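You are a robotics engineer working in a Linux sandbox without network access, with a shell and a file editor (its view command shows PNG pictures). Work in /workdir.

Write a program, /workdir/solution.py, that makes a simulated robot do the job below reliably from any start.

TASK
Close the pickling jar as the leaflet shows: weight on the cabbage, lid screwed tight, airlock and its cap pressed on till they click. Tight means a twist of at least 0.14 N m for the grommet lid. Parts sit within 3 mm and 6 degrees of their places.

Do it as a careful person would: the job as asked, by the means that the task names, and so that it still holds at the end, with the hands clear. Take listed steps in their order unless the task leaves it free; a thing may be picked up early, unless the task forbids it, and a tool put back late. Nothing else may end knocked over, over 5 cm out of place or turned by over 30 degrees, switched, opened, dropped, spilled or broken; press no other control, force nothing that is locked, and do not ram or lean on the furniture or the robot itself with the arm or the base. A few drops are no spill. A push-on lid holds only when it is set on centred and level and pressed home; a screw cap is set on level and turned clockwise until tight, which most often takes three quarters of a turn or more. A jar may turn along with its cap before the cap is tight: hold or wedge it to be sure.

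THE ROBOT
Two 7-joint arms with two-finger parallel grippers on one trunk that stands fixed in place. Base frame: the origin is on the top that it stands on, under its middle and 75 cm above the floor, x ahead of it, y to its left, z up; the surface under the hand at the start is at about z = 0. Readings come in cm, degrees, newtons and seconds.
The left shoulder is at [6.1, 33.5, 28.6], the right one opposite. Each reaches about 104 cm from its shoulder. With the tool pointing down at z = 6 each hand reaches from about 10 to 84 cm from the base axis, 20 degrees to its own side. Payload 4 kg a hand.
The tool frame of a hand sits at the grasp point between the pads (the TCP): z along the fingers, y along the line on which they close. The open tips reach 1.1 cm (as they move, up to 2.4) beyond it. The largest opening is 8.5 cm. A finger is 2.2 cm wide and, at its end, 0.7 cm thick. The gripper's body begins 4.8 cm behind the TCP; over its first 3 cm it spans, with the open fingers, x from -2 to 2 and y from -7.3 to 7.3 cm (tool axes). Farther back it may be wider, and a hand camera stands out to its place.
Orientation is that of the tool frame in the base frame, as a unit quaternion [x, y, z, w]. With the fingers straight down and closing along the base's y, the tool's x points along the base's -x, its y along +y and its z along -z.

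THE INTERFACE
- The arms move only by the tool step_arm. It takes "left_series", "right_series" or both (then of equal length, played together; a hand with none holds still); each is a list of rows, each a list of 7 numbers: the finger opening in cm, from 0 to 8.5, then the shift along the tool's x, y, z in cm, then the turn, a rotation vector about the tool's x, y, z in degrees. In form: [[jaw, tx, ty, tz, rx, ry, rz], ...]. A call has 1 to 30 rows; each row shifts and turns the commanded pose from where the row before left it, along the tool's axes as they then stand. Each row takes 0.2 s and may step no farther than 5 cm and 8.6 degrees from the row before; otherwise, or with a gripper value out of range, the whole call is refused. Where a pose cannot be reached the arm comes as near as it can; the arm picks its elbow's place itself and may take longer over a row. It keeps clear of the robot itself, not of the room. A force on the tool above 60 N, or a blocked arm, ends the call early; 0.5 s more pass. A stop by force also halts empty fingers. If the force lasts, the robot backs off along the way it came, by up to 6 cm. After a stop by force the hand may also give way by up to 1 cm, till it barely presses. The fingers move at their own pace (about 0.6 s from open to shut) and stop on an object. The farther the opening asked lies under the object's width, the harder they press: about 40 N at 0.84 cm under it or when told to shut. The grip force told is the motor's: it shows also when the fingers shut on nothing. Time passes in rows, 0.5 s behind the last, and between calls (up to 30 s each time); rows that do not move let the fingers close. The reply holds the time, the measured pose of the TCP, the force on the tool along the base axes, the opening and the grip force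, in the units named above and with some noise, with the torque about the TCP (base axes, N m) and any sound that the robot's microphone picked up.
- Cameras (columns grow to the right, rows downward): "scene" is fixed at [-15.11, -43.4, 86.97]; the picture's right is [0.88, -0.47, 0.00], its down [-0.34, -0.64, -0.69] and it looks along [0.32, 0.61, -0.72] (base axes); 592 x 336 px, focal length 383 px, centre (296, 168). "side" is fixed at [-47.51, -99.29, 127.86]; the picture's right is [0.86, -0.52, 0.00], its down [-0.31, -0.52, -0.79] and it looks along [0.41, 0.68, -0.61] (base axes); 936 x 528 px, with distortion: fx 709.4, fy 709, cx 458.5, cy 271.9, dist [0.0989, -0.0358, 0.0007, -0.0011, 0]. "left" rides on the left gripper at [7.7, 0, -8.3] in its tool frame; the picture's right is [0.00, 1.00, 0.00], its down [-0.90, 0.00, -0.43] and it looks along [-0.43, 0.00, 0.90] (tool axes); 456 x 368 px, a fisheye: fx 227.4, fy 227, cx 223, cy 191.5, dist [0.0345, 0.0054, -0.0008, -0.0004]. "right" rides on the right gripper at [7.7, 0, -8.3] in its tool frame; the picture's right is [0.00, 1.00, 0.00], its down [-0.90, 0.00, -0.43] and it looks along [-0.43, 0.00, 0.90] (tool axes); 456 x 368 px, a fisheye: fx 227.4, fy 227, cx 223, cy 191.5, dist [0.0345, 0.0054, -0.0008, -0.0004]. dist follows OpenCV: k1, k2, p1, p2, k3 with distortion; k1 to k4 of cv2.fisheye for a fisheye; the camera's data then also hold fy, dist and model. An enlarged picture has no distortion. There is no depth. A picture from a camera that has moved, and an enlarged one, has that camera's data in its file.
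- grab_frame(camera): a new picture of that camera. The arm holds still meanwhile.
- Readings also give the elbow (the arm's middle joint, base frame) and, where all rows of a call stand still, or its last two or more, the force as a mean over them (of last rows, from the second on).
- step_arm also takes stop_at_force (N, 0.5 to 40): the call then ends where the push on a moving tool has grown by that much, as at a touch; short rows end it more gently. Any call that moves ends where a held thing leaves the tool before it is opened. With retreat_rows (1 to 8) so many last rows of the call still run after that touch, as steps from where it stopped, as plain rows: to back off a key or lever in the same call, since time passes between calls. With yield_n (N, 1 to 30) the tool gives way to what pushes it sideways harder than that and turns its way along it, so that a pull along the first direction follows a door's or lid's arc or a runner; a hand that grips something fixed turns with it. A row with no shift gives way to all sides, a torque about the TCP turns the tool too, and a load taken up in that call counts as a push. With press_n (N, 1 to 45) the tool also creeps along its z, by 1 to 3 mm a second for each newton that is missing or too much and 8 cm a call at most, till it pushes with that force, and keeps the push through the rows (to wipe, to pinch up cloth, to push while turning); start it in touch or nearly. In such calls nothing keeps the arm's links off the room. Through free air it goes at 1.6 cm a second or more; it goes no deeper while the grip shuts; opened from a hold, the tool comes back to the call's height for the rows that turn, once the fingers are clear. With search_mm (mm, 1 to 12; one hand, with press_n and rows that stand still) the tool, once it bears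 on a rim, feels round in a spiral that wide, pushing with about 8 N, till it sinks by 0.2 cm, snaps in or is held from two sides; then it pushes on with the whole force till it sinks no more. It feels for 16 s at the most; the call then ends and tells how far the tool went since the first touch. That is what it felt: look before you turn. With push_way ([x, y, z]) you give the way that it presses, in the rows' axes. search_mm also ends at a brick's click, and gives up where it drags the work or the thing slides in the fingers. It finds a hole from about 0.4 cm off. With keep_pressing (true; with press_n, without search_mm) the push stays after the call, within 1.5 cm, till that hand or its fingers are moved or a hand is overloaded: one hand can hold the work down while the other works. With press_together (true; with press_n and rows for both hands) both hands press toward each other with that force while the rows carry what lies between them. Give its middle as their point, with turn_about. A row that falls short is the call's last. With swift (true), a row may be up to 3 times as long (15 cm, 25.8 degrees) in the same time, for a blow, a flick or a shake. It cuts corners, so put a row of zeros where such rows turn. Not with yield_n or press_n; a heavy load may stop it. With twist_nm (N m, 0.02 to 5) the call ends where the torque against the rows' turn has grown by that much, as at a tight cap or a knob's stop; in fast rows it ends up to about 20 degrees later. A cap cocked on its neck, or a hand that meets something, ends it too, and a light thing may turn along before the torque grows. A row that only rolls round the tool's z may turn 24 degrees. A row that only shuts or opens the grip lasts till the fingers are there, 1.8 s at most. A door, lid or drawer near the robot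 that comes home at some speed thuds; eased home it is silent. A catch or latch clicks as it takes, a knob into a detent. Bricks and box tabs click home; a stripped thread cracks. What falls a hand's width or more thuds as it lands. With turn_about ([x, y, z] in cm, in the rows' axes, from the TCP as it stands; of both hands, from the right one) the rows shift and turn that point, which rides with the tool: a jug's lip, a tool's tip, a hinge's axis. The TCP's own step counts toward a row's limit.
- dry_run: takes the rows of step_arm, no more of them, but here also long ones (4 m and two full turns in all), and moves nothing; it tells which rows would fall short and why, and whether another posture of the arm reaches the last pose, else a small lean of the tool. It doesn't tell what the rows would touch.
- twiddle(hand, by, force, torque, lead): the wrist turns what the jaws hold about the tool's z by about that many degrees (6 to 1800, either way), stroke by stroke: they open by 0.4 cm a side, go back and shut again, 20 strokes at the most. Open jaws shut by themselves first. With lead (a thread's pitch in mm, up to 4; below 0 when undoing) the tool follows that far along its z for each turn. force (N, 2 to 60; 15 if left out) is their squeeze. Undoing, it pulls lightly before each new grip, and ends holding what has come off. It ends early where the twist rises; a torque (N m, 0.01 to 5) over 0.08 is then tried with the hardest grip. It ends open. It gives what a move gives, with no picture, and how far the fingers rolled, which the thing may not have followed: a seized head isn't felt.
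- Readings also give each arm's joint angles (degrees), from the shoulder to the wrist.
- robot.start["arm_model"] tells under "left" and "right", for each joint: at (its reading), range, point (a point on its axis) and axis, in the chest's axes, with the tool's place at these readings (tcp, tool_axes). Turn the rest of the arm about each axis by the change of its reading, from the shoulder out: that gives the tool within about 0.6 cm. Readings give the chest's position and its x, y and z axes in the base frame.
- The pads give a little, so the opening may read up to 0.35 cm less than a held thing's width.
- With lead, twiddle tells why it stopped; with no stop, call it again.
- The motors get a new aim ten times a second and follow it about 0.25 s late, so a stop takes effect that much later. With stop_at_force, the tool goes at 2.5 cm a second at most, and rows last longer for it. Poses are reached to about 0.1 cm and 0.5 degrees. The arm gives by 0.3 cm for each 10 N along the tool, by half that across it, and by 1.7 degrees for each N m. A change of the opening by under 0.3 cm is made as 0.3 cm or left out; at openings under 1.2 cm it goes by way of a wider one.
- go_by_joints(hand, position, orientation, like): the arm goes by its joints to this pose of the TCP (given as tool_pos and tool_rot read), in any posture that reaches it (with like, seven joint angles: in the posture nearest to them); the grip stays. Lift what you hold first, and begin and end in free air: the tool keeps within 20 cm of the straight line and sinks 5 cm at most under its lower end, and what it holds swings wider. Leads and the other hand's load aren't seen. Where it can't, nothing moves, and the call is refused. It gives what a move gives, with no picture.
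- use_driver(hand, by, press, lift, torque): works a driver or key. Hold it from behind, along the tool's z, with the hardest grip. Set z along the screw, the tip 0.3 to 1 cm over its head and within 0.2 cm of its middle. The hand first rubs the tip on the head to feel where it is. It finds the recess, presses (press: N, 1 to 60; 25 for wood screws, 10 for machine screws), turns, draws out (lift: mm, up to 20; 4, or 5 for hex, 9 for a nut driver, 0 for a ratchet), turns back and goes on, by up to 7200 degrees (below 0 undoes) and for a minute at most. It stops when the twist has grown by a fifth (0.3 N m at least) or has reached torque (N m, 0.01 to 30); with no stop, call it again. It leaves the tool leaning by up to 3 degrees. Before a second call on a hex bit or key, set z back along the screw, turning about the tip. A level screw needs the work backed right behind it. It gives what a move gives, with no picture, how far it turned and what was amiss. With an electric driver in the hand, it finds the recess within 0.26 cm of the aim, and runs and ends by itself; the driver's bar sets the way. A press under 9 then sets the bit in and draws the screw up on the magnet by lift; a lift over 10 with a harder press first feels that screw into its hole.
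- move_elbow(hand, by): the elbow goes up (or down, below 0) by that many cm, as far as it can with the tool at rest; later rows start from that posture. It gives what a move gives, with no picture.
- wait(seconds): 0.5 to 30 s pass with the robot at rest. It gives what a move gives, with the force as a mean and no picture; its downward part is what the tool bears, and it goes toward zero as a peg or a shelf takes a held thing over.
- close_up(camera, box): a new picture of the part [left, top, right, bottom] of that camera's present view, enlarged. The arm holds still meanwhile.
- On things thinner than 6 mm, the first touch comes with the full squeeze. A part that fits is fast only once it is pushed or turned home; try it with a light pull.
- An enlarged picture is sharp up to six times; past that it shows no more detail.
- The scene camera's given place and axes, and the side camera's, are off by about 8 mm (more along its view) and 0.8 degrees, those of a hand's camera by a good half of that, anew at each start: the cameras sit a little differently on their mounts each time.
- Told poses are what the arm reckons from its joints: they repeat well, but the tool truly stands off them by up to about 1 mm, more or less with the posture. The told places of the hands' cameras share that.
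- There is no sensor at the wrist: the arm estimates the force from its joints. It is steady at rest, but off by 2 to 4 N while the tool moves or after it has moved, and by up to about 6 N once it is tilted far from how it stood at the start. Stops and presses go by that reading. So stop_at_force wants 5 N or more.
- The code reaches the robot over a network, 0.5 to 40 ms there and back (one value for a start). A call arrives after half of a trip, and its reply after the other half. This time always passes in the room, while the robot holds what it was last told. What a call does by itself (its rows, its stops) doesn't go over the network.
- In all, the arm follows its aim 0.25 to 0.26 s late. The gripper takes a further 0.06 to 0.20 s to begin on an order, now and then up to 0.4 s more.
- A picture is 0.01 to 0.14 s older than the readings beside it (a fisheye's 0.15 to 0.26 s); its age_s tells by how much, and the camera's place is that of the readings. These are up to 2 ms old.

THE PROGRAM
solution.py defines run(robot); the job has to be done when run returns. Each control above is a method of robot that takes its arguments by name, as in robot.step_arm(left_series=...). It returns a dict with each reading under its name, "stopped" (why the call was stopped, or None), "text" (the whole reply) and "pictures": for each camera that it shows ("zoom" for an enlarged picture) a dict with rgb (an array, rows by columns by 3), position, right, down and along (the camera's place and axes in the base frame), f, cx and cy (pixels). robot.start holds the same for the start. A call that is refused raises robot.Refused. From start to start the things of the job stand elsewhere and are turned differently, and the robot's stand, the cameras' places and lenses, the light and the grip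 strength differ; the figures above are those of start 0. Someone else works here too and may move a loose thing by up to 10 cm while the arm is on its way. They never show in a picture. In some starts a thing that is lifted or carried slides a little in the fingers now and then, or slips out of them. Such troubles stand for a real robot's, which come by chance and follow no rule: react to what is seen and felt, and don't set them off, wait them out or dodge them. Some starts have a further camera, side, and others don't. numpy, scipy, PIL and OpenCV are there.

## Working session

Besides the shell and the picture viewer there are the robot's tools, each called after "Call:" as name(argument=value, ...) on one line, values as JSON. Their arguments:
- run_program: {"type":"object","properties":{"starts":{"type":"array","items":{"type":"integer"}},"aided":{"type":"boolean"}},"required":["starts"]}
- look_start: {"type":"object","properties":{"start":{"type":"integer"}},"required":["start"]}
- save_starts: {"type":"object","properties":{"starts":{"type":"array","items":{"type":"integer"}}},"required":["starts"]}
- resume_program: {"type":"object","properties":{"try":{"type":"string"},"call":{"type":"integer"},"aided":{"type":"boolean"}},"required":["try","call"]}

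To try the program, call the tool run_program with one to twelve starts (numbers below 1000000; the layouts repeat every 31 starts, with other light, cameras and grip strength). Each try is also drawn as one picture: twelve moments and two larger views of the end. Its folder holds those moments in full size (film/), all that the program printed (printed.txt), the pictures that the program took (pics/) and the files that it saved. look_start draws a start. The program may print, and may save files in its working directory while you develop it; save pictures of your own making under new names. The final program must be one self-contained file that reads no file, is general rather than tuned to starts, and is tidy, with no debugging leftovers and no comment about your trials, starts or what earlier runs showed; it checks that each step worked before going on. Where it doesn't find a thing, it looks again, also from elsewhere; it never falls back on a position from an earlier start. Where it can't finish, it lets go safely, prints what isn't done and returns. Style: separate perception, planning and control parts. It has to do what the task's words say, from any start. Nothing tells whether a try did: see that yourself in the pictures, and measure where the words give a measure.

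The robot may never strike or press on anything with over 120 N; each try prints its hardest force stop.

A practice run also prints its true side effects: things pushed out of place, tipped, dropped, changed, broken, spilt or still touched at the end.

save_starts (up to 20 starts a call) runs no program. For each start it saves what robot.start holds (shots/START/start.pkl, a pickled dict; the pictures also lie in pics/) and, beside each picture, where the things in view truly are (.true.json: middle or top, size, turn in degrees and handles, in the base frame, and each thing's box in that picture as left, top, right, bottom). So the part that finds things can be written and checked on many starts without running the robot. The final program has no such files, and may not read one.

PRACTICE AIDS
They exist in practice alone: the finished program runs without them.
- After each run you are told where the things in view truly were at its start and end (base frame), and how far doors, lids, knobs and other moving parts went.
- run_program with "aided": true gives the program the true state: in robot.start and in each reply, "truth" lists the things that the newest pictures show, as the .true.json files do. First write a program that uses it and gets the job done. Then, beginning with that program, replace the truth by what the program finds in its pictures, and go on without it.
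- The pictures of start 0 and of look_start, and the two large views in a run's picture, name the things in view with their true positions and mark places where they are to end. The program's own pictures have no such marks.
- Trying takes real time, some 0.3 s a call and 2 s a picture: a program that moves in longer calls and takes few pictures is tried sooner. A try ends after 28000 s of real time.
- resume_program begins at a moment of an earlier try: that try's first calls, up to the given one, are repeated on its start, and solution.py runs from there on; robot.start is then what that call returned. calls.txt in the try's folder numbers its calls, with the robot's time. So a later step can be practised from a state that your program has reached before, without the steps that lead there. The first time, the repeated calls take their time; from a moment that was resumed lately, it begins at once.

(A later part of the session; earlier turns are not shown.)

```bash
cd /workdir; awk '/STEP float/{f=1} f' runs/063_start135/log.txt | sed -e 's/  */ /g' | cut -c1-220 | head -40; sed -n '/^#\?\s*\(2[89][0-9]\|3[01][0-9]\)/p' runs/063_start135/calls.txt | cut -c1-200 | head -5
```

```text
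 551.8 765 #284 STEP float bell
 551.8 768 #284 pickups float bell deliveries 2s []
 551.8 791 #284 pickups float bell set_downs 23s []
 551.8 796 #284 rakes 6s [('left', 8.5, array([ 11.26, -29.59, 2.7 ]), array([ 11.26, -23.19, 2.7 ]), 1.8), ('right', 8.5, array([ 11.47, -29.38, 2.75]), array([ 11.47, -22.98, 2.75]), 2.5), ('left', 8.5, array([ 11.91, 
 596.3 836 #291 fit see lid q0.98 s0.85 [ 26.74 -33.27 13.65] t0.2 err [-0.37 -0.27 0.35] true tilt 0 offjar [0. 0.] l [77, 50, -4, 40, 14, 81, 128]
 602.0 844 #297 fit see lid q0.99 s0.85 [ 27. -33.64 13.81] t0.2 err [-0.1 -0.64 0.51] true tilt 0 offjar [0. 0.] l [80, 37, 1, 39, 20, 100, 102]
 613.1 856 #302 fit see lid q0.99 s0.78 [ 27.53 -32.55 13.61] t0.3 err [0.43 0.46 0.31] true tilt 0 offjar [0. 0.] l [73, 41, 0, 56, 0, 84, -46]
 619.5 864 #308 fit see lid q1.00 s0.78 [ 27.18 -32.39 13.59] t0.1 err [0.08 0.62 0.29] true tilt 0 offjar [0. 0.] l [82, 37, 1, 50, 14, 91, -83]
 626.0 872 #314 fit see lid q0.99 s0.81 [ 26.64 -32.46 13.5 ] t0.2 err [-0.46 0.54 0.2 ] true tilt 0 offjar [0. 0.] l [63, 35, 0, 70, -28, 50, -128]
 626.0 872 #314 calib [ 0.34 -0.06 0.48 0.14 0.35 0.72] [0.02 0.02 0.02 0.02 0.04]
 632.4 881 #320 fit see float bell q1.00 s0.81 [ 16.49 -30.26 1.07] t90.4 err [-0.01 0.02 0.05] true tilt 89 l [64, 40, -5, 82, -32, 51, -93]
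 637.8 886 #322 step 14 {'stop_at_force': 6.0} [11.31, -29.56, 2.68] F [1.3, -0.7, -0.2] T 0.09 w 8.51 
 641.5 891 #323 step 16 {'stop_at_force': 6.0} [11.29, -23.3, 2.77] F [0.7, -2.6, 1.8] T 0.02 w 8.51 
 662.2 914 #331 fit see float bell q1.00 s0.84 [ 16.32 -24.74 1. ] t89.0 err [ 0.08 -0.18 0.05] true tilt 89 r [43, 7, -6, 138, 2, 34, -141]
 662.2 917 #331 pickups float bell deliveries 2s [('left', 0.8, -107, 0, 17.5)]
 685.5 940 #339 fit see float bell q0.99 s0.79 [ 16.29 -24.58 1.03] t89.7 err [ 0.05 -0.02 0.05] true tilt 89 l [73, 41, -4, 87, -20, 54, -76]
 691.6 946 #342 step 13 {'stop_at_force': 6.0} [12.15, -25.47, 2.92] F [0.5, -1.4, -1.0] T 0.24 w 2.28 
 692.9 947 #343 grip left float bell 0.76 [ 12.22 -25.52 2.95]
 693.8 949 #344 move err [-0.02 0.04 -0.01]
 694.9 951 #345 move err [-0.02 0.01 0.03]
 696.2 954 #347 fit held float bell q1.00 s0.92 [ 18.02 -24.32 6.85] t91.8 err [ 0.07 -0.03 -0.03] true tilt 89 l [72, 50, -2, 72, -18, 60, -76]
 696.2 955 #347 viewpoint lid 0.0s None
 703.5 966 #350 move err [ 0.08 -0.02 -0.03]
 704.5 968 #352 fit see lid q1.00 s0.73 [ 27.06 -32.98 13.32] t0.2 err [-0.04 0.02 0.02] true tilt 0 offjar [0. 0.] l [71, 43, -14, 50, 9, 89, 8]
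 714.3 983 #354 swing with load True
 714.3 983 #355 REFUSED go_by_joints it found no way there; nothing moved
 717.8 988 #356 go_by_joints ['heard: thud', 'stopped (left hand): the held thing left the tool; the commanded pose is now the measured ']
 717.8 988 #356 TROUBLE the float bell is no longer in the fingers
 747.0 1023 #362 fit see float bell q0.16 s0.11 [ 17.52 -33.72 2.14] t89.8 err [-20.4 -57.32 -1.05] true tilt 90 r [76, -12, 59, 90, 10, 96, 163]
 747.0 1025 #363 fit see float bell q0.48 s0.37 [ 44.74 -26.77 1.96] t108.3 err [ 6.8 -49.47 -2.05] true tilt 90 r [76, -12, 59, 90, 10, 96, 163]
 747.0 1027 #364 fit see vent cap q1.00 s0.87 [ 16.46 -50.89 0.94] t22.8 err [ 0.17 -0.1 0.16] true tilt 23 r [76, -12, 59, 90, 10, 96, 163]
 762.8 1043 #369 fit see float bell q0.43 s0.36 [ 27.11 -32.83 18.13] t0.3 err [-13.29 -55.64 17.53] true tilt 90 r [18, -21, -2, 114, 0, 87, -65]
 762.8 1044 #370 fit see float bell q0.70 s0.47 [ 27.07 -33.07 24.15] t6.8 err [-13.5 -56.13 23.53] true tilt 90 r [18, -21, -2, 114, 0, 87, -65]
 776.9 1060 #375 fit see float bell q0.42 s0.33 [ 26.87 -33. 18.13] t0.2 err [-13.53 -55.79 17.53] true tilt 90 r [-8, -5, 4, 103, 0, 82, 147]
 776.9 1061 #376 fit see float bell q0.60 s0.45 [ 22.69 -34.39 20.82] t18.6 err [-17.08 -57.72 20.08] true tilt 90 r [-8, -5, 4, 103, 0, 82, 147]
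 782.4 1069 #381 fit see float bell q0.12 s0.09 [ 20.8 -40.59 2.14] t89.9 err [-18.9 -60.88 -1.05] true tilt 90 r [31, 5, -7, 80, 0, 94, 143]
 782.4 1071 #382 fit see float bell q0.47 s0.35 [ 44.96 -26.79 1.89] t105.4 err [ 6.98 -50.27 -2. ] true tilt 90 r [31, 5, -7, 80, 0, 94, 143]
 782.4 1072 #383 fit see float bell q0.00 s0.00 [ 28.4 -40.8 1.1] t0.0 err [-12. -63.6 0.5] true tilt 90 r [31, 5, -7, 80, 0, 94, 143]
 800.0 1091 #387 fit see float bell q0.44 s0.31 [ 44.72 -27.07 1.73] t101.7 err [ 6.62 -48.78 -2. ] true tilt 90 r [-32, 4, 3, 82, 0, 94, -145]
 800.0 1092 #388 fit see float bell q0.50 s0.36 [ 20.37 -15.24 1.1 ] t0.0 err [-20.03 -38.04 0.5 ] true tilt 90 r [-32, 4, 3, 82, 0, 94, -145]
280 549.6 s dry_run
281 550.7 s step_arm
282 551.8 s wait
283 551.8 s close_up
284 552.0 s close_up
```

View /workdir/runs/063_start135/film.png

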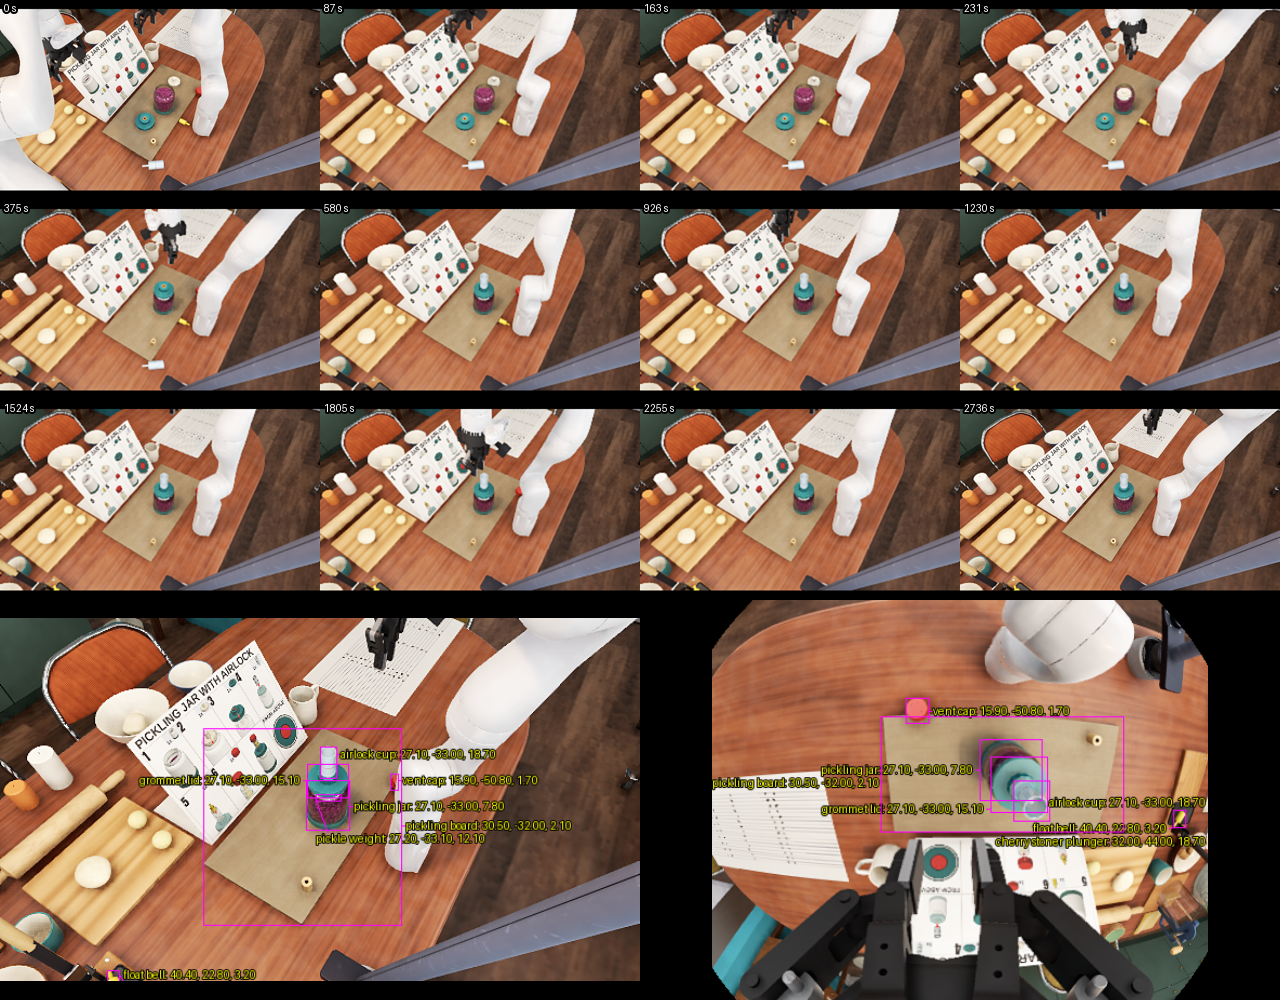

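```bash
cd /workdir && for d in runs/052* runs/060* runs/063*; do echo "$(basename $d): $(grep -h 'grip \|swing with load\|no longer in\|REFUSED' $d/log.txt | awk '/ grip /{p=$6" "$7; s=$5; if(p!=q){q=p}} /swing with load/{printf "[%s %s swing] ", s, p} /no longer/{printf "SLIP(%s) ", p} /REFUSED/{printf "ref "}')"; done; grep -n "def crossings" -A32 src/d_plan.py; grep -n "def swing_is_clear" -A22 src/d_plan.py; grep -n "def route" -A40 src/d_plan.py
```

```text
052_start100: [right airlock cup swing] [right airlock cup swing] ref ref [right airlock cup swing] [right airlock cup swing] [right airlock cup swing] ref ref [right airlock cup swing] [right airlock cup swing] [right airlock cup swing] ref [right airlock cup swing] [right airlock cup swing] [right airlock cup swing] ref [right airlock cup swing] [right airlock cup swing] [right airlock cup swing] ref ref [right airlock cup swing] ref [right airlock cup swing] [right airlock cup swing] [right airlock cup swing] ref ref [right airlock cup swing] [right airlock cup swing] [right airlock cup swing] [right airlock cup swing] [right airlock cup swing] [right airlock cup swing] ref ref [right airlock cup swing] [right airlock cup swing] [right airlock cup swing] ref [right airlock cup swing] [right airlock cup swing] [right airlock cup swing] [right airlock cup swing] 
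052_start101: [right airlock cup swing] 
052_start102: [right vent cap swing] 
052_start103: 
052_start104: ref [right airlock cup swing] ref [right airlock cup swing] ref [right airlock cup swing] [right airlock cup swing] [right airlock cup swing] [right airlock cup swing] ref [right airlock cup swing] ref [right airlock cup swing] ref [right airlock cup swing] [right airlock cup swing] [right airlock cup swing] [right airlock cup swing] ref [right airlock cup swing] ref [right airlock cup swing] ref [right airlock cup swing] [right airlock cup swing] [right airlock cup swing] [left float bell swing] ref [left float bell swing] ref [left float bell swing] ref [left float bell swing] [left float bell swing] [left float bell swing] ref [left float bell swing] [left float bell swing] [left float bell swing] [left float bell swing] ref [left float bell swing] ref [left float bell swing] ref [left float bell swing] [left float bell swing] [left float bell swing] ref [left float bell swing] [left float bell swing] [left float bell swing] [right float bell swing] 
052_start106: SLIP(weight 1.79) ref [left airlock cup swing] [left airlock cup swing] [left airlock cup swing] ref [right float bell swing] [right float bell swing] [right float bell swing] 
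052_start110: [left airlock cup swing] 
052_start95: 
052_start96: SLIP(weight 1.76) SLIP(lid 4.54) SLIP(lid 4.61) ref [right airlock cup swing] [right airlock cup swing] [right airlock cup swing] 
052_start97: [right airlock cup swing] 
052_start98: [left airlock cup swing] ref [left airlock cup swing] ref [left airlock cup swing] [left airlock cup swing] [left airlock cup swing] 
052_start99: ref ref [right float bell swing] ref [right float bell swing] [right float bell swing] [right float bell swing] ref ref [right float bell swing] ref [right float bell swing] [right float bell swing] [right float bell swing] ref ref [right float bell swing] [right float bell swing] [right float bell swing] [right float bell swing] [right float bell swing] [right float bell swing] 
060_start105: 
060_start107: 
060_start108: 
060_start109: 
060_start111: 
060_start112: [right airlock cup swing] 
060_start124: 
060_start125: [right airlock cup swing] 
060_start126: 
060_start127: ref [right airlock cup swing] [right airlock cup swing] [right airlock cup swing] 
060_start128: 
060_start129: 
063_start130: 
063_start131: ref ref [right airlock cup swing] [right airlock cup swing] [right airlock cup swing] ref [right airlock cup swing] [right airlock cup swing] [right airlock cup swing] [right airlock cup swing] 
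063_start132: 
063_start133: [right vent cap swing] 
063_start134: [left airlock cup swing] 
063_start135: [right airlock cup swing] [left float bell swing] ref SLIP(float bell) 
063_start136: [right airlock cup swing] ref ref [right airlock cup swing] [right airlock cup swing] [right airlock cup swing] ref ref [right airlock cup swing] [right airlock cup swing] [right airlock cup swing] ref [right airlock cup swing] [right airlock cup swing] [right airlock cup swing] ref [right airlock cup swing] [right airlock cup swing] [right airlock cup swing] 
063_start137: 
063_start138: 
063_start139: SLIP(lid 4.52) SLIP(float bell) 
063_start140: ref ref [right airlock cup swing] ref [right airlock cup swing] [right airlock cup swing] [right airlock cup swing] [right airlock cup swing] ref ref [right airlock cup swing] ref [right airlock cup swing] [right airlock cup swing] [right airlock cup swing] [right airlock cup swing] 
063_start141: [left airlock cup swing] 
307:    def crossings(self, route, start, width, load):
308-        """Ways on straight lines from a pose to the first one of a route, the lowest first."""
309-        ends = [(pose, lowest_point(pose, width, load)) for pose in (start, route.poses[0])]
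310-        for level in np.arange(max(height for _, height in ends), TRAVEL_HEIGHT + 4, 4.0):
311-            up, down = ([pose, *route.arm.climb(pose, level - height)] for pose, height in ends)
312-            across = filled_in([up[-1], down[-1]])
313-            if (self.bench.clearance(placed_balls(across, body_balls(width, load))) > 1.0
314-                    and self.arm_keeps_clear(route.arm, up + down[::-1] + route.poses[1:])):
315-                yield up[1:] + down[::-1]
316-
317-    def deliveries(self, arm, load, count=1):
318-        """Routes that bring a held part straight down onto its seat, or as near as it may be let go."""
319-        part = load.part
320-        seat = self.bench.places[JAR].raised(part.seat)
321-        unseen = is_hidden(CAMERA.origin, part.skin(load.place), load.width).mean()
322-        poor_view = 6 * max(0, unseen - 0.5) + max(0, angle(CAMERA.axes[:, 2], -load.place.axis) - 50) / 20
323-
324-        def check(azimuth):
325-            pose = load.pose_for(seat, azimuth)
326-            for drop in np.arange(0, part.drop + 0.01, 0.15):
327-                if self.bench.clearance(placed_balls([pose.shifted(drop * UP)], body_balls(load.width + 1))) > 0:
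328-                    poses = [pose.shifted(height * UP) for height in (part.entry + 1.5, drop)]
329-                    route = self.route(arm, poses, load.width + 1, wanted=1.5)
330-                    return route and replace(route, cost=route.cost + drop)
331-            return None
332-
333-        return [route for _, route in self.cheapest([(poor_view, 140 * i) for i in range(18)], check, count)]
334-
335-    def set_downs(self, arm, load, count=1, below=None):
336-        """Routes that put a held part down on a free spot of the board: upright, lying, or at worst as it hangs.
337-
338-        With below, only rests with less than that tilt will do.
339-        """
513:    def swing_is_clear(self, arm, goal, width, load):
514-        """Whether hand and load stay clear while the joints go evenly to a posture."""
515-        poses = [arm.forward(joints)[0] for joints in np.linspace(arm.joints, goal, 25)]
516-        if self.bench.board is None:
517-            return all(lowest_point(pose, width, load) > TRAVEL_HEIGHT + 4 for pose in poses)
518-        return self.bench.clearance(placed_balls(poses, body_balls(width, load))) > 0.5
264:    def route(self, arm, poses, width, load=None, wanted=1.0, beyond=()):
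265-        """Check a series of poses; those beyond it only have to be in reach. None if it cannot be done."""
266-        hand = body_balls(width)
267-        if not all(map(arm.reaches, poses)) or self.bench.clearance(placed_balls(poses[-1:], hand)) < 0:
268-            return None
269-        lead = [*arm.climb(poses[0], TRAVEL_HEIGHT - lowest_point(poses[0], width, load))[::-1], poses[0]]
270-        dense = filled_in(lead + poses[1:])
271-        balls = placed_balls(dense, hand)
272-        if self.bench.clearance(balls) < 0:
273-            return None
274-        if load:
275-            along, at_end = (self.bench.clearance(placed_balls(series, load.balls()), load.part, False)
276-                             for series in (dense, dense[-1:]))
277-            if along < min(-0.25, at_end - 0.1):
278-                return None
279-        followed = arm.follow(dense + filled_in([poses[-1], *beyond])[1:])
280-        if followed is None:
281-            return None
282-        cost, path = followed
283-        gap = self.bench.clearance(np.vstack([balls[balls[:, 3] > 0.3], *map(arm.balls, path[::-3])]))
284-        return Route(arm, poses, lead, path[0], cost + 2 * max(0, wanted - gap) / wanted) if gap > 0 else None
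285-
286-    def arm_keeps_clear(self, arm, poses):
287-        """Whether the arm, left to itself from its present posture, can follow poses and touches nothing."""
288-        dense = filled_in(poses)
289-        if not all(map(arm.reaches, dense)):
290-            return False
291-        path = arm.drift(dense)
292-        return arm.slack(path) > -3 and self.bench.clearance(np.vstack([*map(arm.balls, path[::2])])) > 0
293-
294-    def way_in(self, arm, start, width, load):
295-        """A pose to which a load can go on the level toward the middle of the board and then rise, or None."""
296-        middle = load.part.middle(load.place.carried_by(start))
297-        along = self.bench.board.inner(middle)[1]
298-        shift = (self.bench.board.outer((1.0, np.clip(along, -10, 10), 0)) - middle) * [1, 1, 0]
299-        balls, rise = body_balls(width, load), TRAVEL_HEIGHT - lowest_point(start, width, load)
300-        for length in np.arange(norm(shift), 2, -1.5):
301-            goal = start.shifted(length * unit(shift))
302-            poses = [start, goal, *arm.climb(goal, rise)]
303-            if self.bench.clearance(placed_balls(filled_in(poses, 1.5)[1:], balls)) > 0.7 and self.arm_keeps_clear(arm, poses):
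304-                return goal
```

```bash
cd /workdir && for r in 063_start136 063_start140 063_start131; do echo "=== $r"; awk '/STEP airlock/{f=1} /STEP float/{f=0} f' runs/$r/log.txt | grep -v "move err\|step [0-9]" | sed -e 's/  */ /g' -e 's/err \[[^]]*\] true tilt//' | cut -c1-200 | head -60; done
```

```text
=== 063_start136
 291.5 438 #184 STEP airlock cup
 291.5 441 #184 pickups airlock cup deliveries 3s []
 291.5 453 #184 pickups airlock cup set_downs 13s [('right', 3.5, 107, 0, 9.1), ('right', 3.5, 99, 0, 9.1), ('right', 3.5, -107, 0, 9.5)]
 309.7 470 #191 fit see airlock cup q1.00 s0.88 [10.09 19.15 2.66] t90.8  90 r [80, 30, -4, 112, -3, 22, -23]
 316.5 476 #195 grip right airlock cup 3.48 [12.98 23.31 4.38]
 339.1 505 #209 fit see airlock cup q0.99 s0.81 [23.87 12.52 2.87] t90.4  90 r [62, 34, -2, 88, 1, 57, -19]
 339.1 509 #209 pickups airlock cup deliveries 3s [('right', 3.5, 81, 0, 5.9), ('right', 3.5, 90, 0, 6.2), ('right', 3.5, 81, 0, 6.3)]
 351.7 521 #216 fit see airlock cup q0.99 s0.85 [23.87 12.54 2.87] t90.3  90 r [61, 37, 0, 86, -9, 61, -57]
 358.7 529 #220 grip right airlock cup 3.35 [29.8 12.59 4.15]
 361.4 535 #224 fit held airlock cup q0.95 s0.77 [22.43 9.17 4.84] t89.8  90 r [56, 43, -1, 94, -10, 49, -51]
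 361.4 536 #224 viewpoint lid 0.0s None
 376.6 560 #226 swing with load True
 376.6 560 #227 REFUSED go_by_joints it found no way there; nothing moved
 376.6 561 #228 REFUSED go_by_joints it found no way there; nothing moved
 380.3 567 #229 swing with load True
 384.1 573 #230 swing with load True
 384.1 573 #230 swing with load True
 384.1 574 #231 REFUSED go_by_joints it found no way there; nothing moved
 384.1 574 #232 REFUSED go_by_joints it found no way there; nothing moved
 384.1 574 #232 swing with load False
 384.1 574 #232 swing with load False
 384.1 574 #232 swing with load False
 384.1 574 #232 enter failed [22.77 -3.97 24.75]
 384.1 574 #232 TROUBLE the arm cannot bring the airlock cup to the jar
 384.1 575 #232 viewpoint lid 0.0s None
 384.1 577 #233 REFUSED go_by_joints it found no way there; nothing moved
 391.8 587 #234 swing with load True
 397.1 595 #235 swing with load True
 397.1 595 #235 swing with load True
 399.6 600 #239 fit see lid q1.00 s0.89 [22.15 -2.87 13.31] t0.1  0 offjar [0. 0.] r [65, 8, -5, 101, 1, 71, -115]
 401.4 603 #241 REFUSED go_by_joints it found no way there; nothing moved
 407.4 613 #242 swing with load True
 412.8 621 #243 swing with load True
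 412.8 621 #243 swing with load True
 416.4 630 #248 fit held airlock cup q0.94 s0.80 [22.21 -2.96 18.64] t5.3  5 offjar [ 0.3 -0.5] r [4, 40, -1, 130, 117, -84, -9]
 416.4 633 #249 fit see lid q0.00 s0.00 [22.15 -2.87 13.32] t0.0  0 offjar [0. 0.] r [4, 40, -1, 130, 117, -84, -9]
 429.6 664 #255 let go airlock cup off -0.05 [-0.08 0.03] tilt 0.6
 448.2 688 #264 fit see lid q1.00 s0.82 [22.12 -2.87 13.31] t0.3  0 offjar [0. 0.] r [57, 3, -6, 100, 0, 77, -17]
 448.2 689 #265 fit see airlock cup q1.00 s0.92 [22.13 -2.91 14.34] t0.3  0 offjar [0. 0.] r [57, 3, -6, 100, 0, 77, -17]
 448.2 689 #265 checked airlock cup [ 0.01 -0.02 0. ]
 448.2 689 #265 PRESS_HOME
 448.2 689 #265 from_above 0s [('right', 0, 0, 0.3), ('right', 0, 0, 0.4), ('right', 0, 0, 0.4)]
 461.1 702 #272 fit see lid q1.00 s0.87 [22.11 -2.89 13.29] t0.1  0 offjar [0. 0.] r [52, 12, -3, 102, 1, 66, 124]
 486.2 739 #286 fit see lid q1.00 s0.82 [22.14 -2.85 13.31] t0.3  0 offjar [0. 0.] r [56, 3, -7, 100, 1, 77, -19]
 486.2 740 #287 fit see airlock cup q1.00 s0.96 [22.12 -2.88 14.34] t0.5  0 offjar [0. 0.] r [56, 3, -7, 100, 1, 77, -19]
 486.2 740 #287 checked airlock cup [-0. 0.01 0. ]
=== 063_start140
 339.6 476 #203 STEP airlock cup
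 339.6 478 #203 pickups airlock cup deliveries 3s [('right', 3.5, 73, 0, 7.1), ('right', 3.5, -73, 0, 7.4), ('right', 3.5, 81, 0, 7.5)]
 354.8 493 #210 fit see airlock cup q1.00 s0.88 [31.73 26.5 1.69] t89.4  90 r [77, 48, 0, 69, 19, 58, 103]
 361.6 498 #214 grip right airlock cup 3.45 [25.64 25.52 2.9 ]
 364.9 504 #218 fit held airlock cup q0.99 s0.88 [31.51 19.69 3.7 ] t88.6  90 r [80, 46, 4, 92, 21, 38, 96]
 364.9 504 #218 viewpoint lid 0.2s None
 368.2 509 #220 REFUSED go_by_joints it found no way there; nothing moved
 368.2 509 #221 REFUSED go_by_joints it found no way there; nothing moved
 371.3 513 #222 swing with load True
 371.3 514 #223 REFUSED go_by_joints it found no way there; nothing moved
 371.3 514 #223 swing with load False
 371.3 514 #223 swing with load False
 371.3 514 #223 swing with load False
 376.6 521 #224 swing with load True
 376.6 521 #225 REFUSED go_by_joints it found no way there; nothing moved
 376.6 522 #226 REFUSED go_by_joints it found no way there; nothing moved
 380.3 527 #227 swing with load True
 380.3 527 #228 REFUSED go_by_joints it found no way there; nothing moved
 380.3 527 #228 swing with load False
 380.3 527 #228 swing with load False
 380.3 527 #228 swing with load False
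 380.3 527 #228 enter failed [ 22.51 -12.24 25.08]
 380.3 528 #228 viewpoint lid 0.4s None
 394.4 550 #229 swing with load True
 397.7 557 #234 fit held airlock cup q1.00 s0.93 [ 21.58 -10.7 19.12] t8.7  8 offjar [-0.7 1. ] r [108, 46, 31, 99, 23, 97, -143]
 400.3 562 #237 fit held airlock cup q1.00 s0.93 [ 21.97 -11.33 18.83] t0.4  0 offjar [ 0. -0.2] r [107, 39, 31, 104, 22, 91, -143]
 400.3 563 #238 fit see lid q0.00 s0.00 [ 21.98 -11.29 13.32] t0.0  0 offjar [0. 0.] r [107, 39, 31, 104, 22, 91, -143]
 412.6 587 #244 let go airlock cup off 0.03 [0.02 0.05] tilt 0.1
 429.0 607 #253 fit see lid q1.00 s0.81 [ 22.01 -11.29 13.31] t0.3  0 offjar [0. 0.] r [54, -7, 0, 110, 0, 77, -8]
 429.0 608 #254 fit see airlock cup q1.00 s0.87 [ 22. -11.37 14.34] t0.1  0 offjar [0. 0.] r [54, -7, 0, 110, 0, 77, -8]
 429.0 608 #254 checked airlock cup [-0.02 -0.08 0. ]
 429.0 608 #254 PRESS_HOME
 429.0 608 #254 from_above 0s [('right', 0, 0, 0.3), ('right', 0, 0, 0.3), ('right', 0, 0, 0.3)]
 440.3 620 #261 fit see lid q1.00 s0.93 [ 22.02 -11.27 13.31] t0.1  0 offjar [0. 0.] r [53, 2, -10, 114, 1, 64, -124]
 467.1 665 #276 fit see lid q1.00 s0.81 [ 22.04 -11.3 13.32] t0.3  0 offjar [0. 0.] r [53, -7, -1, 110, 0, 77, -9]
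 467.1 666 #277 fit see airlock cup q1.00 s0.93 [ 22.02 -11.34 14.35] t0.2  0 offjar [0. 0.] r [53, -7, -1, 110, 0, 77, -9]
 467.1 666 #277 checked airlock cup [-0.02 -0.02 0. ]
=== 063_start131
 271.9 397 #181 STEP airlock cup
 271.9 401 #181 pickups airlock cup deliveries 3s [('right', 3.5, 90, 0, 8.5), ('right', 3.5, -90, 0, 8.5), ('right', 3.5, 90, 0, 8.7)]
 290.5 418 #188 fit see airlock cup q0.99 s0.87 [16.76 17.56 2.9 ] t90.8  91 r [84, 36, -4, 93, 15, 54, 156]
 297.1 424 #192 grip right airlock cup 3.47 [14.9 12.31 4.16]
 300.8 431 #197 fit held airlock cup q1.00 s0.85 [22.15 17.57 8.81] t90.2  90 r [77, 36, -3, 98, 16, 48, 163]
 300.8 431 #197 viewpoint lid 0.0s None
 303.4 435 #199 REFUSED go_by_joints it found no way there; nothing moved
 303.4 435 #200 REFUSED go_by_joints it found no way there; nothing moved
 306.9 439 #201 swing with load True
 310.5 444 #202 swing with load True
 310.5 444 #202 swing with load True
 310.5 444 #203 REFUSED go_by_joints it found no way there; nothing moved
 314.7 449 #204 swing with load True
 318.0 453 #205 swing with load True
 318.0 453 #205 swing with load True
 318.0 453 #205 swing with load True
 321.6 459 #210 fit held airlock cup q0.95 s0.86 [22.16 2.24 18.8 ] t0.3  0 offjar [0. 0.1] r [11, 49, -2, 128, 108, -89, -3]
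 321.6 460 #211 fit see lid q0.00 s0.00 [22.16 2.27 13.32] t0.0  0 offjar [0. 0.] r [11, 49, -2, 128, 108, -89, -3]
 332.4 478 #216 let go airlock cup off -0.04 [-0.06 0.03] tilt 0.6
 352.1 499 #225 fit see lid q1.00 s0.84 [22.14 2.26 13.31] t0.3  0 offjar [0. 0.] r [62, 9, -4, 93, 1, 78, -22]
 352.1 500 #226 fit see airlock cup q1.00 s0.97 [22.11 2.22 14.33] t0.5  0 offjar [0. 0.] r [62, 9, -4, 93, 1, 78, -22]
 352.1 500 #226 checked airlock cup [-0.02 -0.01 0. ]
```

```bash
cd /workdir && sed -n 1,262p src/d_plan.py
```

```text
# ======================================================================================
# Planning
# ======================================================================================

TRAVEL_HEIGHT = 33.0    # hand and load stay above this while the arm goes by its joints
MEETING = (38.0, 0.0, 47.0)     # in front of the robot and above everything on the table


class Arm:
    """Kinematics of one arm: a shoulder and a wrist of three joints each, and an elbow."""
    REACH = (25.0, 72.0)

    def __init__(self, start, side):
        model = start["arm_model"][side]
        chest = Pose(np.array(start["chest position"]), np.array(start["chest axes"]).T)
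        self.side = side
        self.known = self.joints = np.array(model["at"])
        self.limits = np.array(model["range"]) + [4, -4]
        self.points = chest.outer(model["point"])
        self.joint_axes = unit(np.array(model["axis"]) @ chest.axes.T)
        self.tool = Pose(chest.outer(model["tcp"]), chest.axes @ np.array(model["tool_axes"]).T)
        self.upright, points, axes = self.forward(np.zeros(7))
        self.signs = np.sign(axes[:, 1] + axes[:, 2])
        self.shoulder = np.array([*points[0, :2], points[1, 2]])
        self.links = np.diff([*points[[1, 3, 5], 2], self.upright.origin[2]])

    def forward(self, joints):
        """The tool's pose, and a point on and the direction of each joint's axis."""
        frame, points, axes = Pose(np.zeros(3), np.eye(3)), [], []
        for point, axis, change in zip(self.points, self.joint_axes, joints - self.known):
            points.append(frame.outer(point))
            axes.append(frame.axes @ axis)
            frame = frame.turned(turn(axes[-1] * change), points[-1])
        return Pose(frame.outer(self.tool.origin), frame.axes @ self.tool.axes), np.array(points), np.array(axes)

    def stretch(self, pose):
        return pose.origin - self.links[2] * pose.axes[:, 2] - self.shoulder

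    def reaches(self, pose):
        return self.REACH[0] < norm(self.stretch(pose)) < self.REACH[1]

    def climb(self, pose, rise):
        """Poses that lead up by some height, bent toward or away from the shoulder where the reach ends."""
        poses = []
        for height in np.linspace(0, rise, 1 + int(np.ceil(max(rise, 0) / 7)))[1:]:
            stretch = self.stretch(pose) + height * UP
            level = stretch * [1, 1, 0]
            near, far = np.sqrt(np.maximum(np.add(self.REACH, (1, -1)) ** 2 - stretch[2] ** 2, 0))
            poses.append(pose.shifted(height * UP + unit(level) * np.clip(norm(level), near, far) - level))
        return poses

    def postures(self, pose, swivel):
        """Joint angles within the limits that reach a pose, with the elbow swung out by swivel."""
        upper, lower, _ = self.links
        stretch = self.stretch(pose)
        span, way = norm(stretch), unit(stretch)
        along = (upper ** 2 - lower ** 2 + span ** 2) / (2 * span)
        elbow = along * way + np.sqrt(upper ** 2 - along ** 2) * turn(swivel * way) @ unit(UP - way * way[2])
        found = []
        for flip in (1, -1):
            first, second = self._bearing(elbow, flip)
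            frame = turn(first * UP) @ turn(second * LEFT)
            third, fourth = self._bearing((stretch - elbow) @ frame, 1)
            rest = (frame @ turn(third * UP) @ turn(fourth * LEFT)).T @ pose.axes @ self.upright.axes.T
            for twist in (1, -1):
                fifth, sixth = self._bearing(rest[:, 2], twist)
                seventh = np.degrees(np.arctan2(twist * rest[2, 1], -twist * rest[2, 0]))
                found.append(self.signs * [first, second, third, fourth, fifth, sixth, seventh])
        return [joints for joints in found if self.slack(joints) > 0]

    @staticmethod
    def _bearing(way, sign):
        return np.degrees([np.arctan2(sign * way[1], sign * way[0]), sign * np.arctan2(norm(way[:2]), way[2])])

    def slack(self, joints):
        return min((joints - self.limits[:, 0]).min(), (self.limits[:, 1] - joints).min())

    def follow(self, poses):
        """The easiest unbroken series of postures along poses, with its cost, or None."""
        spans = [norm(self.stretch(pose)) for pose in poses]
        spare = min(min(spans) - self.REACH[0], self.REACH[1] - max(spans))
        if spare < 0:
            return None
        for swivel in (0, 20, -20, 40, -40):
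            choices, paths = [self.postures(pose, swivel) for pose in poses], []
            for first in choices[0] if all(choices) else []:
                path = [first]
                for choice in choices[1:]:
                    path.append(min(choice, key=lambda joints: np.abs(joints - path[-1]).sum()))
                path = np.array(path)
                if np.abs(np.diff(path[:, 4:], axis=0)).max(initial=0) < 40:
                    cost = (abs(swivel) / 25 + max(0, 3 - spare) / 2 + np.abs(path[:, [2, 4]]).max() / 100
                            + max(0, 20 - self.slack(path)) / 15 + max(0, 25 - np.abs(path[:, 5]).min()) / 10
                            + np.abs(first - self.joints).max() / 400)
                    paths.append((cost, path))
            if paths:
                return min(paths, key=lambda entry: entry[0])
        return None

    def drift(self, poses):
        """The postures that the arm takes by itself along poses: it moves its joints as little as it can."""
        path = [self.joints]
        for goal in poses:
            pose, points, axes = self.forward(path[-1])
            slopes = np.vstack([np.radians(np.cross(axes, pose.origin - points).T), axes.T])
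            path.append(path[-1] + np.linalg.pinv(slopes) @ [*(goal.origin - pose.origin), *turn_vector(goal.axes @ pose.axes.T)])

    def balls(self, joints):
        """The arm from the middle of the upper arm to the wrist, as balls in the base frame."""
        shoulder, elbow, wrist = self.forward(joints)[1][[1, 3, 5]]
        centres = np.vstack([np.linspace(shoulder, elbow, 7)[3:], np.linspace(elbow, wrist, 8)[1:]])
        return np.column_stack([centres, np.full(len(centres), 6.5)])


class Bench:
    """What is known of the surroundings: the board, the parts, and the zones to keep out of."""

    def __init__(self, board=None, places=()):
        self.board = board
        self.places = dict(places)

    def without(self, part):
        return Bench(self.board, (entry for entry in self.places.items() if entry[0] is not part))

    def floor(self, point):
        """Height of the surface under a point."""
        on_board = self.board is None or np.all(np.abs(self.board.inner(point)[:2]) < BOARD_HALF)
        return BOARD_TOP if on_board else 0.0

    def floor_distance(self, points):
        board = box_distance(self.board.inner(points).T, (*-BOARD_HALF, -5), (*BOARD_HALF, BOARD_TOP))
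        return np.minimum(points[:, 2], board)

    def fixture_distance(self, points):
        """Distance to the robot's stand, to the leaflet behind the board and to the rest of the table."""
        across, along, height = self.board.inner(points).T
        leaflet = np.maximum(0.94 * (BOARD_HALF[0] + 1 - across) + 0.34 * height, height - 28)
        tall = np.minimum(np.maximum(height - 38, 20 - points[:, 0]), height - 20)  # nothing tall stands by the arms' bases
        beyond = np.maximum(BOARD_HALF[1] + 21 - np.abs(along), tall)
        for place in self.places.values():
            if abs(self.board.inner(place.foot)[1]) > BOARD_HALF[1] + 9:    # where a part has rolled, there is room
                beyond = np.maximum(beyond, 13 - norm((points - place.foot)[:, :2]))
        mirrored = np.column_stack([points[:, 0], np.abs(points[:, 1]), points[:, 2]])
        return np.min([leaflet, beyond,
                       box_distance((norm(points[:, :2]), height), (-5, -5), (5, 8.7)),
                       box_distance(points.T, (-11.5, -2.7, 8.5), (7.8, 2.7, 10.4)),
                       line_distance(points, (0, 0, 10), (-24, 0, 90)) - 2.5,
                       line_distance(mirrored, (6, 33, 0), (6, 33, 30)) - 4.7,
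                       norm(mirrored - (6, 33, 28)) - 7.0,
                       SOCKET.distance(Place(self.board.outer(SOCKET_AT), UP), points)], axis=0)

    def clearance(self, balls, apart_from=None, floor=True):
        """The gap left between balls and the surroundings."""
        points = balls[:, :3]
        gaps = self.fixture_distance(points)
        if floor:
            gaps = np.minimum(gaps, self.floor_distance(points))
        for part, place in self.places.items():
            near = norm(points - part.middle(place)) < part.extent + balls[:, 3] + 3
            if part is not apart_from and near.any():
                gaps[near] = np.minimum(gaps[near], part.distance(place, points[near]))
        return (gaps - balls[:, 3]).min()


def placed_balls(poses, balls):
    return np.vstack([np.column_stack([pose.outer(balls[:, :3]), balls[:, 3]]) for pose in poses])


def body_balls(width, load=None):
    hand = hand_balls(round(width, 1))
    return hand if load is None else np.vstack([hand, load.balls()])


def lowest_point(pose, width, load):
    balls = placed_balls([pose], body_balls(width, load))
    return (balls[:, 2] - balls[:, 3]).min()


def filled_in(poses, length=2.5):
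    return poses[:1] + [step for a, b in zip(poses, poses[1:]) for step in a.steps_to(b, length, 15.0)]


def over(start, goal):
    """From one pose to another: first up, then across, then down."""
    rise = goal.origin[2] - start.origin[2]
    return [start.shifted(rise * UP) if rise > 0 else goal.shifted(-rise * UP), goal]


@dataclass(frozen=True, eq=False)
class Route:
    """Poses to go through, the first of them in free air."""
    arm: Arm
    poses: list
    lead: list          # the way down to them from the travelling height
    joints: np.ndarray  # the posture in which to begin that way
    cost: float


@dataclass(frozen=True)
class Grasp:
    """How a part is taken: where along it, and at what tilt of the fingers against its axis."""
    part: Part
    hold: Hold
    tilt: float
    skew: float = 0.0   # a lying part may be met at a slant
    sweep: int = 0      # how far the hand is to turn it clockwise

    @property
    def span(self):
        """The opening at which the pads meet the part."""
        skew = np.radians(abs(self.skew))
        return (self.hold.width + 2.2 * np.sin(skew)) / np.cos(skew)

    @property
    def opening(self):
        return min(self.span + self.hold.play, OPEN)

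    @property
    def height(self):
        """Where along the part the middle line of the pads crosses its axis."""
        tilt = np.radians(abs(self.tilt))
        return self.hold.lowest + self.hold.reach * np.cos(tilt) + 1.1 * np.sin(tilt)

    @property
    def bite(self):
        """How far the pads reach beyond the part's foot, when they come from that end."""
        tilt = np.radians(abs(self.tilt))
        return self.height + 1 / max(abs(np.cos(tilt)) / self.hold.reach, np.sin(tilt) / 1.1)

    def pose(self, place, azimuth):
        axes = tool_axes(azimuth, self.tilt, place.axis)
        centre = place.at(self.height) + self.hold.beside * axes[:, 1]
        pose = Pose(centre + (self.hold.reach - tip_reach(self.hold.width)) * axes[:, 2], axes)
        return pose.turned(turn(self.skew * UP), centre)

    def load(self):
        place = Place(np.zeros(3), UP)
        return Load(self.part, place.seen_from(replace(self, skew=0).pose(place, 0)), self.hold.width)


class Planner:
    """Finds grasps, viewpoints and routes that the arm can reach and that touch nothing."""

    def __init__(self, bench):
        self.bench = bench
        self.variety = 0.0      # lets other choices win, after the best ones have failed
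        self.dice = np.random.default_rng(0)

    def cheapest(self, options, check, count=1):
        """The best results of check over (cost, option) pairs, which are tried in order of their cost."""
        found = []
        options = [(cost + self.variety * self.dice.random() ** 0.2, option) for cost, option in options]
        for cost, option in sorted(options, key=lambda entry: entry[0]):
            if len(found) >= count + 9 or (len(found) >= count and cost + 0.7 > found[count - 1][0]):
                break
            route = check(option)
            if route is not None:
                found.append((cost + route.cost, option, route))
                found.sort(key=lambda entry: entry[0])
        return [(option, replace(route, cost=cost - self.variety)) for cost, option, route in found[:count]]
```

```bash
cd /workdir && for d in runs/0[2-6]*; do [ -f $d/log.txt ] && grep -q "no longer in\|has slid" $d/log.txt && ! grep -q DROPPED $d/log.txt && awk -v r=$(basename $d) '/ grip /{t=$1; g=$0} /no longer in|has slid/{printf "%s  +%.1fs  %s | ", r, $1-t, $6" "$7" "$8" "$9; sub(/.*grip/,"",g); print g}' $d/log.txt; done; ls -d runs/0[2-6]* | wc -l; cat t20.py; sed -n 422,518p src/d_plan.py
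```

```text
020_start8  +7.2s  float bell is no |  right float bell 0.75 [27.92 13.03  7.46]
023_start44  +88.1s  float bell is no |  left float bell 0.81 [ 18.43 -19.17   4.12]
023_start45  +27.6s  float bell is no |  right float bell 0.76 [ 6.95 10.64  3.19]
023_start8  +1.3s  weight is no longer |  right weight 1.8 [ 27.98 -23.9    5.43]
035_start65  +1.4s  airlock cup is no |  right airlock cup 3.36 [13.09 17.22  4.46]
035_start73  +1.9s  weight is no longer |  right weight 1.76 [ 30.56 -49.36   5.38]
035_start73  +1.2s  weight is no longer |  right weight 1.76 [ 29.71 -49.64   5.42]
035_start73  +1.2s  weight is no longer |  right weight 1.8 [ 29.85 -49.57   5.42]
035_start74  +5.6s  vent cap is no |  right vent cap 4.29 [ 23.44 -26.46   3.99]
035_start74  +6.9s  vent cap is no |  right vent cap 4.16 [28.64 17.87  3.88]
035_start76  +8.5s  airlock cup is no |  right airlock cup 3.49 [ 25.85 -17.36   4.05]
035_start76  +37.5s  float bell has slid |  right float bell 0.76 [28.8  -9.05  4.21]
035_start76  +67.0s  float bell is no |  right float bell 0.76 [28.8  -9.05  4.21]
035_start77  +4.5s  float bell is no |  right float bell 2.01 [14.99 24.67  3.04]
045_start81  +2.0s  lid is no longer |  right lid 0.32 [ 37.29 -61.69   6.29]
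045_start81  +2.1s  lid is no longer |  right lid 0.32 [ 27.73 -66.58   6.09]
045_start81  +0.7s  lid is no longer |  right lid 0.52 [ 26.23 -58.88   6.39]
045_start81  +7.0s  lid is no longer |  right lid 0.43 [ 31.88 -61.32   6.16]
051_start81  +54.5s  lid is no longer |  left lid 4.56 [37.88  4.2  47.1 ]
051_start81  +19.6s  lid is no longer |  left lid 4.44 [37.99  4.14 47.02]
052_start106  +1.2s  weight is no longer |  right weight 1.79 [ 31.15 -19.75   5.39]
052_start106  +15.9s  airlock cup has slid |  right airlock cup 3.36 [22.09 19.92  3.85]
052_start96  +1.2s  weight is no longer |  right weight 1.76 [ 28.89 -17.89   5.39]
052_start96  +5.4s  lid is no longer |  right lid 4.54 [27.83 15.44  5.35]
052_start96  +1.2s  lid is no longer |  right lid 4.61 [26.24 13.05  5.35]
063_start135  +24.9s  float bell is no |  left float bell 0.76 [ 12.22 -25.52   2.95]
063_start139  +2.8s  lid is no longer |  right lid 4.52 [38.49 20.34  5.37]
063_start139  +6.4s  float bell is no |  right float bell 2.09 [14.52 24.14  3.02]
106
from t2 import *
from t10 import layout
# tumbled parts: simulate the regrasps
part={'cap':CAP,'weight':WEIGHT,'cup':CUP,'lid':LID}[sys.argv[1]];tilt=float(sys.argv[2])
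for seed in range(int(sys.argv[3]),int(sys.argv[4])):
    b=layout(seed);r=np.random.default_rng(seed+99)
    for p in (WEIGHT,LID,CUP,BELL,CAP):
        if p is part: break
        b.places[p]=b.places[JAR].raised(p.seat)
    del b.places[part]
    while True:
        c=b.board.outer((r.uniform(-17,10),r.uniform(-22,22),0));c[2]=b.floor(c)
        pl=part.resting(c,turn(r.uniform(0,360)*UP)@turn(tilt*LEFT)@UP);S=part.skin(pl)
        if b.clearance(np.column_stack([S,np.zeros(len(S))]),None,False)>.3 and b.floor_distance(S).min()>-.05: break
    b.places[part]=pl;arms=[(Arm(st,'right'),0),(Arm(st,'left'),1.5)];P=Planner(b);o='';t=time.time()
    for count in range(4):
        d=P.to_the_jar(arms,part)
        if d and not(count==0 and d[0][1].cost>8.5): o+=' JAR %s t%d c%.1f'%(d[0][1].arm.side[0],d[0][0].tilt,d[0][1].cost);break
        w=P.into_the_open(arms,part)
        if not w:
            if d: o+=' JAR c%.1f'%d[0][1].cost;break
            k=P.rakes(arms,part);o+=' RAKE %d'%len(k)
            if not k: o+=' FAIL';break
            q=b.places[part];b.places[part]=Place(q.foot+(k[0][1].poses[2].origin-k[0][1].poses[1].origin)*.8,q.axis);continue
        g,ro=w[0];del b.places[part];s=P.set_downs(ro.arm,g.load())[0];b.places[part]=g.load().place.carried_by(s.poses[1])
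        o+=' open %s w%.1f l%.1f t%d c%.1f ->%.0f'%(ro.arm.side[0],g.hold.width,g.hold.lowest,g.tilt,ro.cost,b.places[part].tilt)
    else: o+=' FAIL'
    print(seed,b.board.origin[:2],c[:2].round(),o,'%.0fs'%(time.time()-t),flush=True)
                route = self.route(arm, poses[:2], width) and rest.route(arm, poses, width)
                if route:
                    return route
            return None

        moves, options = [], []
        for way, length in itertools.product(map(heading, range(0, 360, 15)), (3, 6)):
            swept = np.vstack([skin + step * way for step in range(1, length + 1)])
            free = rest.bench.clearance(np.column_stack([swept, np.zeros(len(swept))]), None, False) > 0.3
            gain = self.cramp(part, middle) - self.cramp(part, middle + length * way)
            if free and gain > 0.3 and self.bench.floor_distance(swept).min() > -0.2:
                moves.append((2 * abs(np.sin(2 * np.radians(angle(way, place.axis)))) - 2 * gain, way, length))
        for (arm, extra), azimuth, tilt, finger, lift in itertools.product(arms, range(0, 360, 15), range(-50, 51, 10), (0, 1, -1), (0.1, 1.0)):
            axes, width = tool_axes(azimuth, tilt), OPEN * abs(finger)
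            pose = Pose(middle - axes @ (0, finger * OPEN / 2, tip_reach(width)), axes)
            pose = pose.shifted((floor + lift - lowest_point(pose, width, None)) * UP)
            if arm.reaches(pose) and rest.bench.clearance(placed_balls([pose], body_balls(width))) > 0:
                options += [(cost + extra + lift + (tilt / 35) ** 2, (arm, width, pose, way, length)) for cost, way, length in moves]
        return [(option[1], route) for option, route in self.cheapest(options, check, 3)]

    def cramp(self, part, spot):
        """How awkward a spot is for a part: near other things, or close under a shoulder."""
        room = self.bench.clearance(np.array([[*spot[:2], 3.0, part.extent]]), part, False)
        return max(0, 9 - room) / 2 + max(0, 30 - np.hypot(spot[0] - 6, abs(spot[1]) - 33)) / 8

    def fits_round(self, grasp, start, pose):
        """Whether the open fingers get round the part, and close, without meeting anything."""
        closed = placed_balls([pose], body_balls(grasp.hold.width))
        return (self.bench.clearance(closed, grasp.part) > 0
                and self.bench.clearance(placed_balls(start.steps_to(pose, 1.0, 15.0)[2:], body_balls(grasp.opening))) > 0)

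    def viewpoint(self, arm, part, choices, width, load=None, distance=22.0, then=()):
        """A route from a pose in which the hand's camera sees a part clearly, on through further poses.

        choices lists (cost, tool axes).
        """
        place = self.bench.places[part]
        skin, middle = part.skin(place), place.at(part.height * 0.6)
        others = [(other, there) for other, there in self.bench.places.items() if norm((there.foot - place.foot)[:2]) > 2]

        def check(pose):
            rays = unit(CAMERA.inner(pose.inner(skin)))
            if (np.any(np.abs(rays[:, :2]) > (0.8, 0.7))
                    or is_hidden(CAMERA.origin, pose.inner(skin), width, load).mean() > 0.03
                    or self.bench.clearance(placed_balls([pose], body_balls(width, load))) < 1.2):
                return None
            poses = [pose, *over(pose, then[0])] if then else [pose]
            route = self.route(arm, poses, width, load, 1.0 if then else 3.0, then[1:])
            if route is None:
                return None
            eye = pose.outer(CAMERA.origin)
            rays = (eye + (skin - eye) * np.linspace(0.2, 0.95, 24)[:, None, None]).reshape(-1, 3)
            gaps = np.min([self.bench.fixture_distance(rays), *(other.distance(there, rays) for other, there in others)], axis=0)
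            blocked = (gaps < 0).reshape(24, -1).any(axis=0).mean()
            return replace(route, poses=poses + list(then[1:]), cost=route.cost + 10 * blocked) if blocked < 0.4 else None

        in_cup = part is BELL and place.foot[2] > JAR.height
        options, best_slant = [], 36 if part is JAR else 0 if in_cup else 18
        for (cost, axes), upward, sideways, extra in itertools.product(choices, (0, 9, 18, 27), (0, -20, 20, -36, 36), (0, 6, 12, 20)):
            way = axes @ CAMERA.axes @ turn(upward * AHEAD) @ turn(sideways * LEFT) @ UP
            slant = angle(way, -UP)
            if slant < 62 and (part is not CAP or abs(way @ place.axis) > 0.5):     # its ends tell which way up it is
                pose = Pose(middle - (distance + extra) * way - axes @ CAMERA.origin, axes)
                options.append((cost + extra / 6 + abs(sideways) / 30 + ((slant - best_slant) / 18) ** 2, pose))
        found = self.cheapest(options, check)
        return found[0][1] if found else None

    def from_above(self, arms, part, hold, sweeps=(0,), tilts=(0, 5, 10, 20, 30), azimuths=range(0, 360, 30)):
        """Ways to meet a part on the jar from above and turn clockwise by a sweep: (grasp, route) pairs."""
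        place = self.bench.places[part]

        def check(option):
            arm, grasp, azimuth = option
            poses = [grasp.pose(place, azimuth - turned) for turned in range(0, grasp.sweep + 1, 15)]
            return self.route(arm, [poses[0].shifted(3.5 * UP), *poses], grasp.opening, wanted=2.0)

        options = [(extra + abs(tilt) / 4 + (max(sweeps) - sweep) / 40, (arm, Grasp(part, hold, tilt, sweep=sweep), azimuth))
                   for arm, extra in arms for tilt in {*tilts, *(-tilt for tilt in tilts)}
                   for sweep in sweeps for azimuth in azimuths]
        return [(option[1], route) for option, route in self.cheapest(options, check, 3)]

    def regrips(self, arms, part, offset):
        """Ways to take a part by its knob where it lies off centre in its place.

        The pads lie along the weight's offset and close along the bell's; only their corners fit into the cup.
        """
        azimuths = np.degrees(np.arctan2(offset[1], offset[0])) + np.array([0, 180, 15, -15, 165, -165])
        if part is WEIGHT:
            return self.from_above(arms, part, part.knob, azimuths=azimuths)
        return Planner(self.bench.without(CUP)).from_above(arms, part, part.knob, tilts=(45,), azimuths=azimuths + 90)

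    def swing_is_clear(self, arm, goal, width, load):
        """Whether hand and load stay clear while the joints go evenly to a posture."""
        poses = [arm.forward(joints)[0] for joints in np.linspace(arm.joints, goal, 25)]
        if self.bench.board is None:
            return all(lowest_point(pose, width, load) > TRAVEL_HEIGHT + 4 for pose in poses)
        return self.bench.clearance(placed_balls(poses, body_balls(width, load))) > 0.5
```

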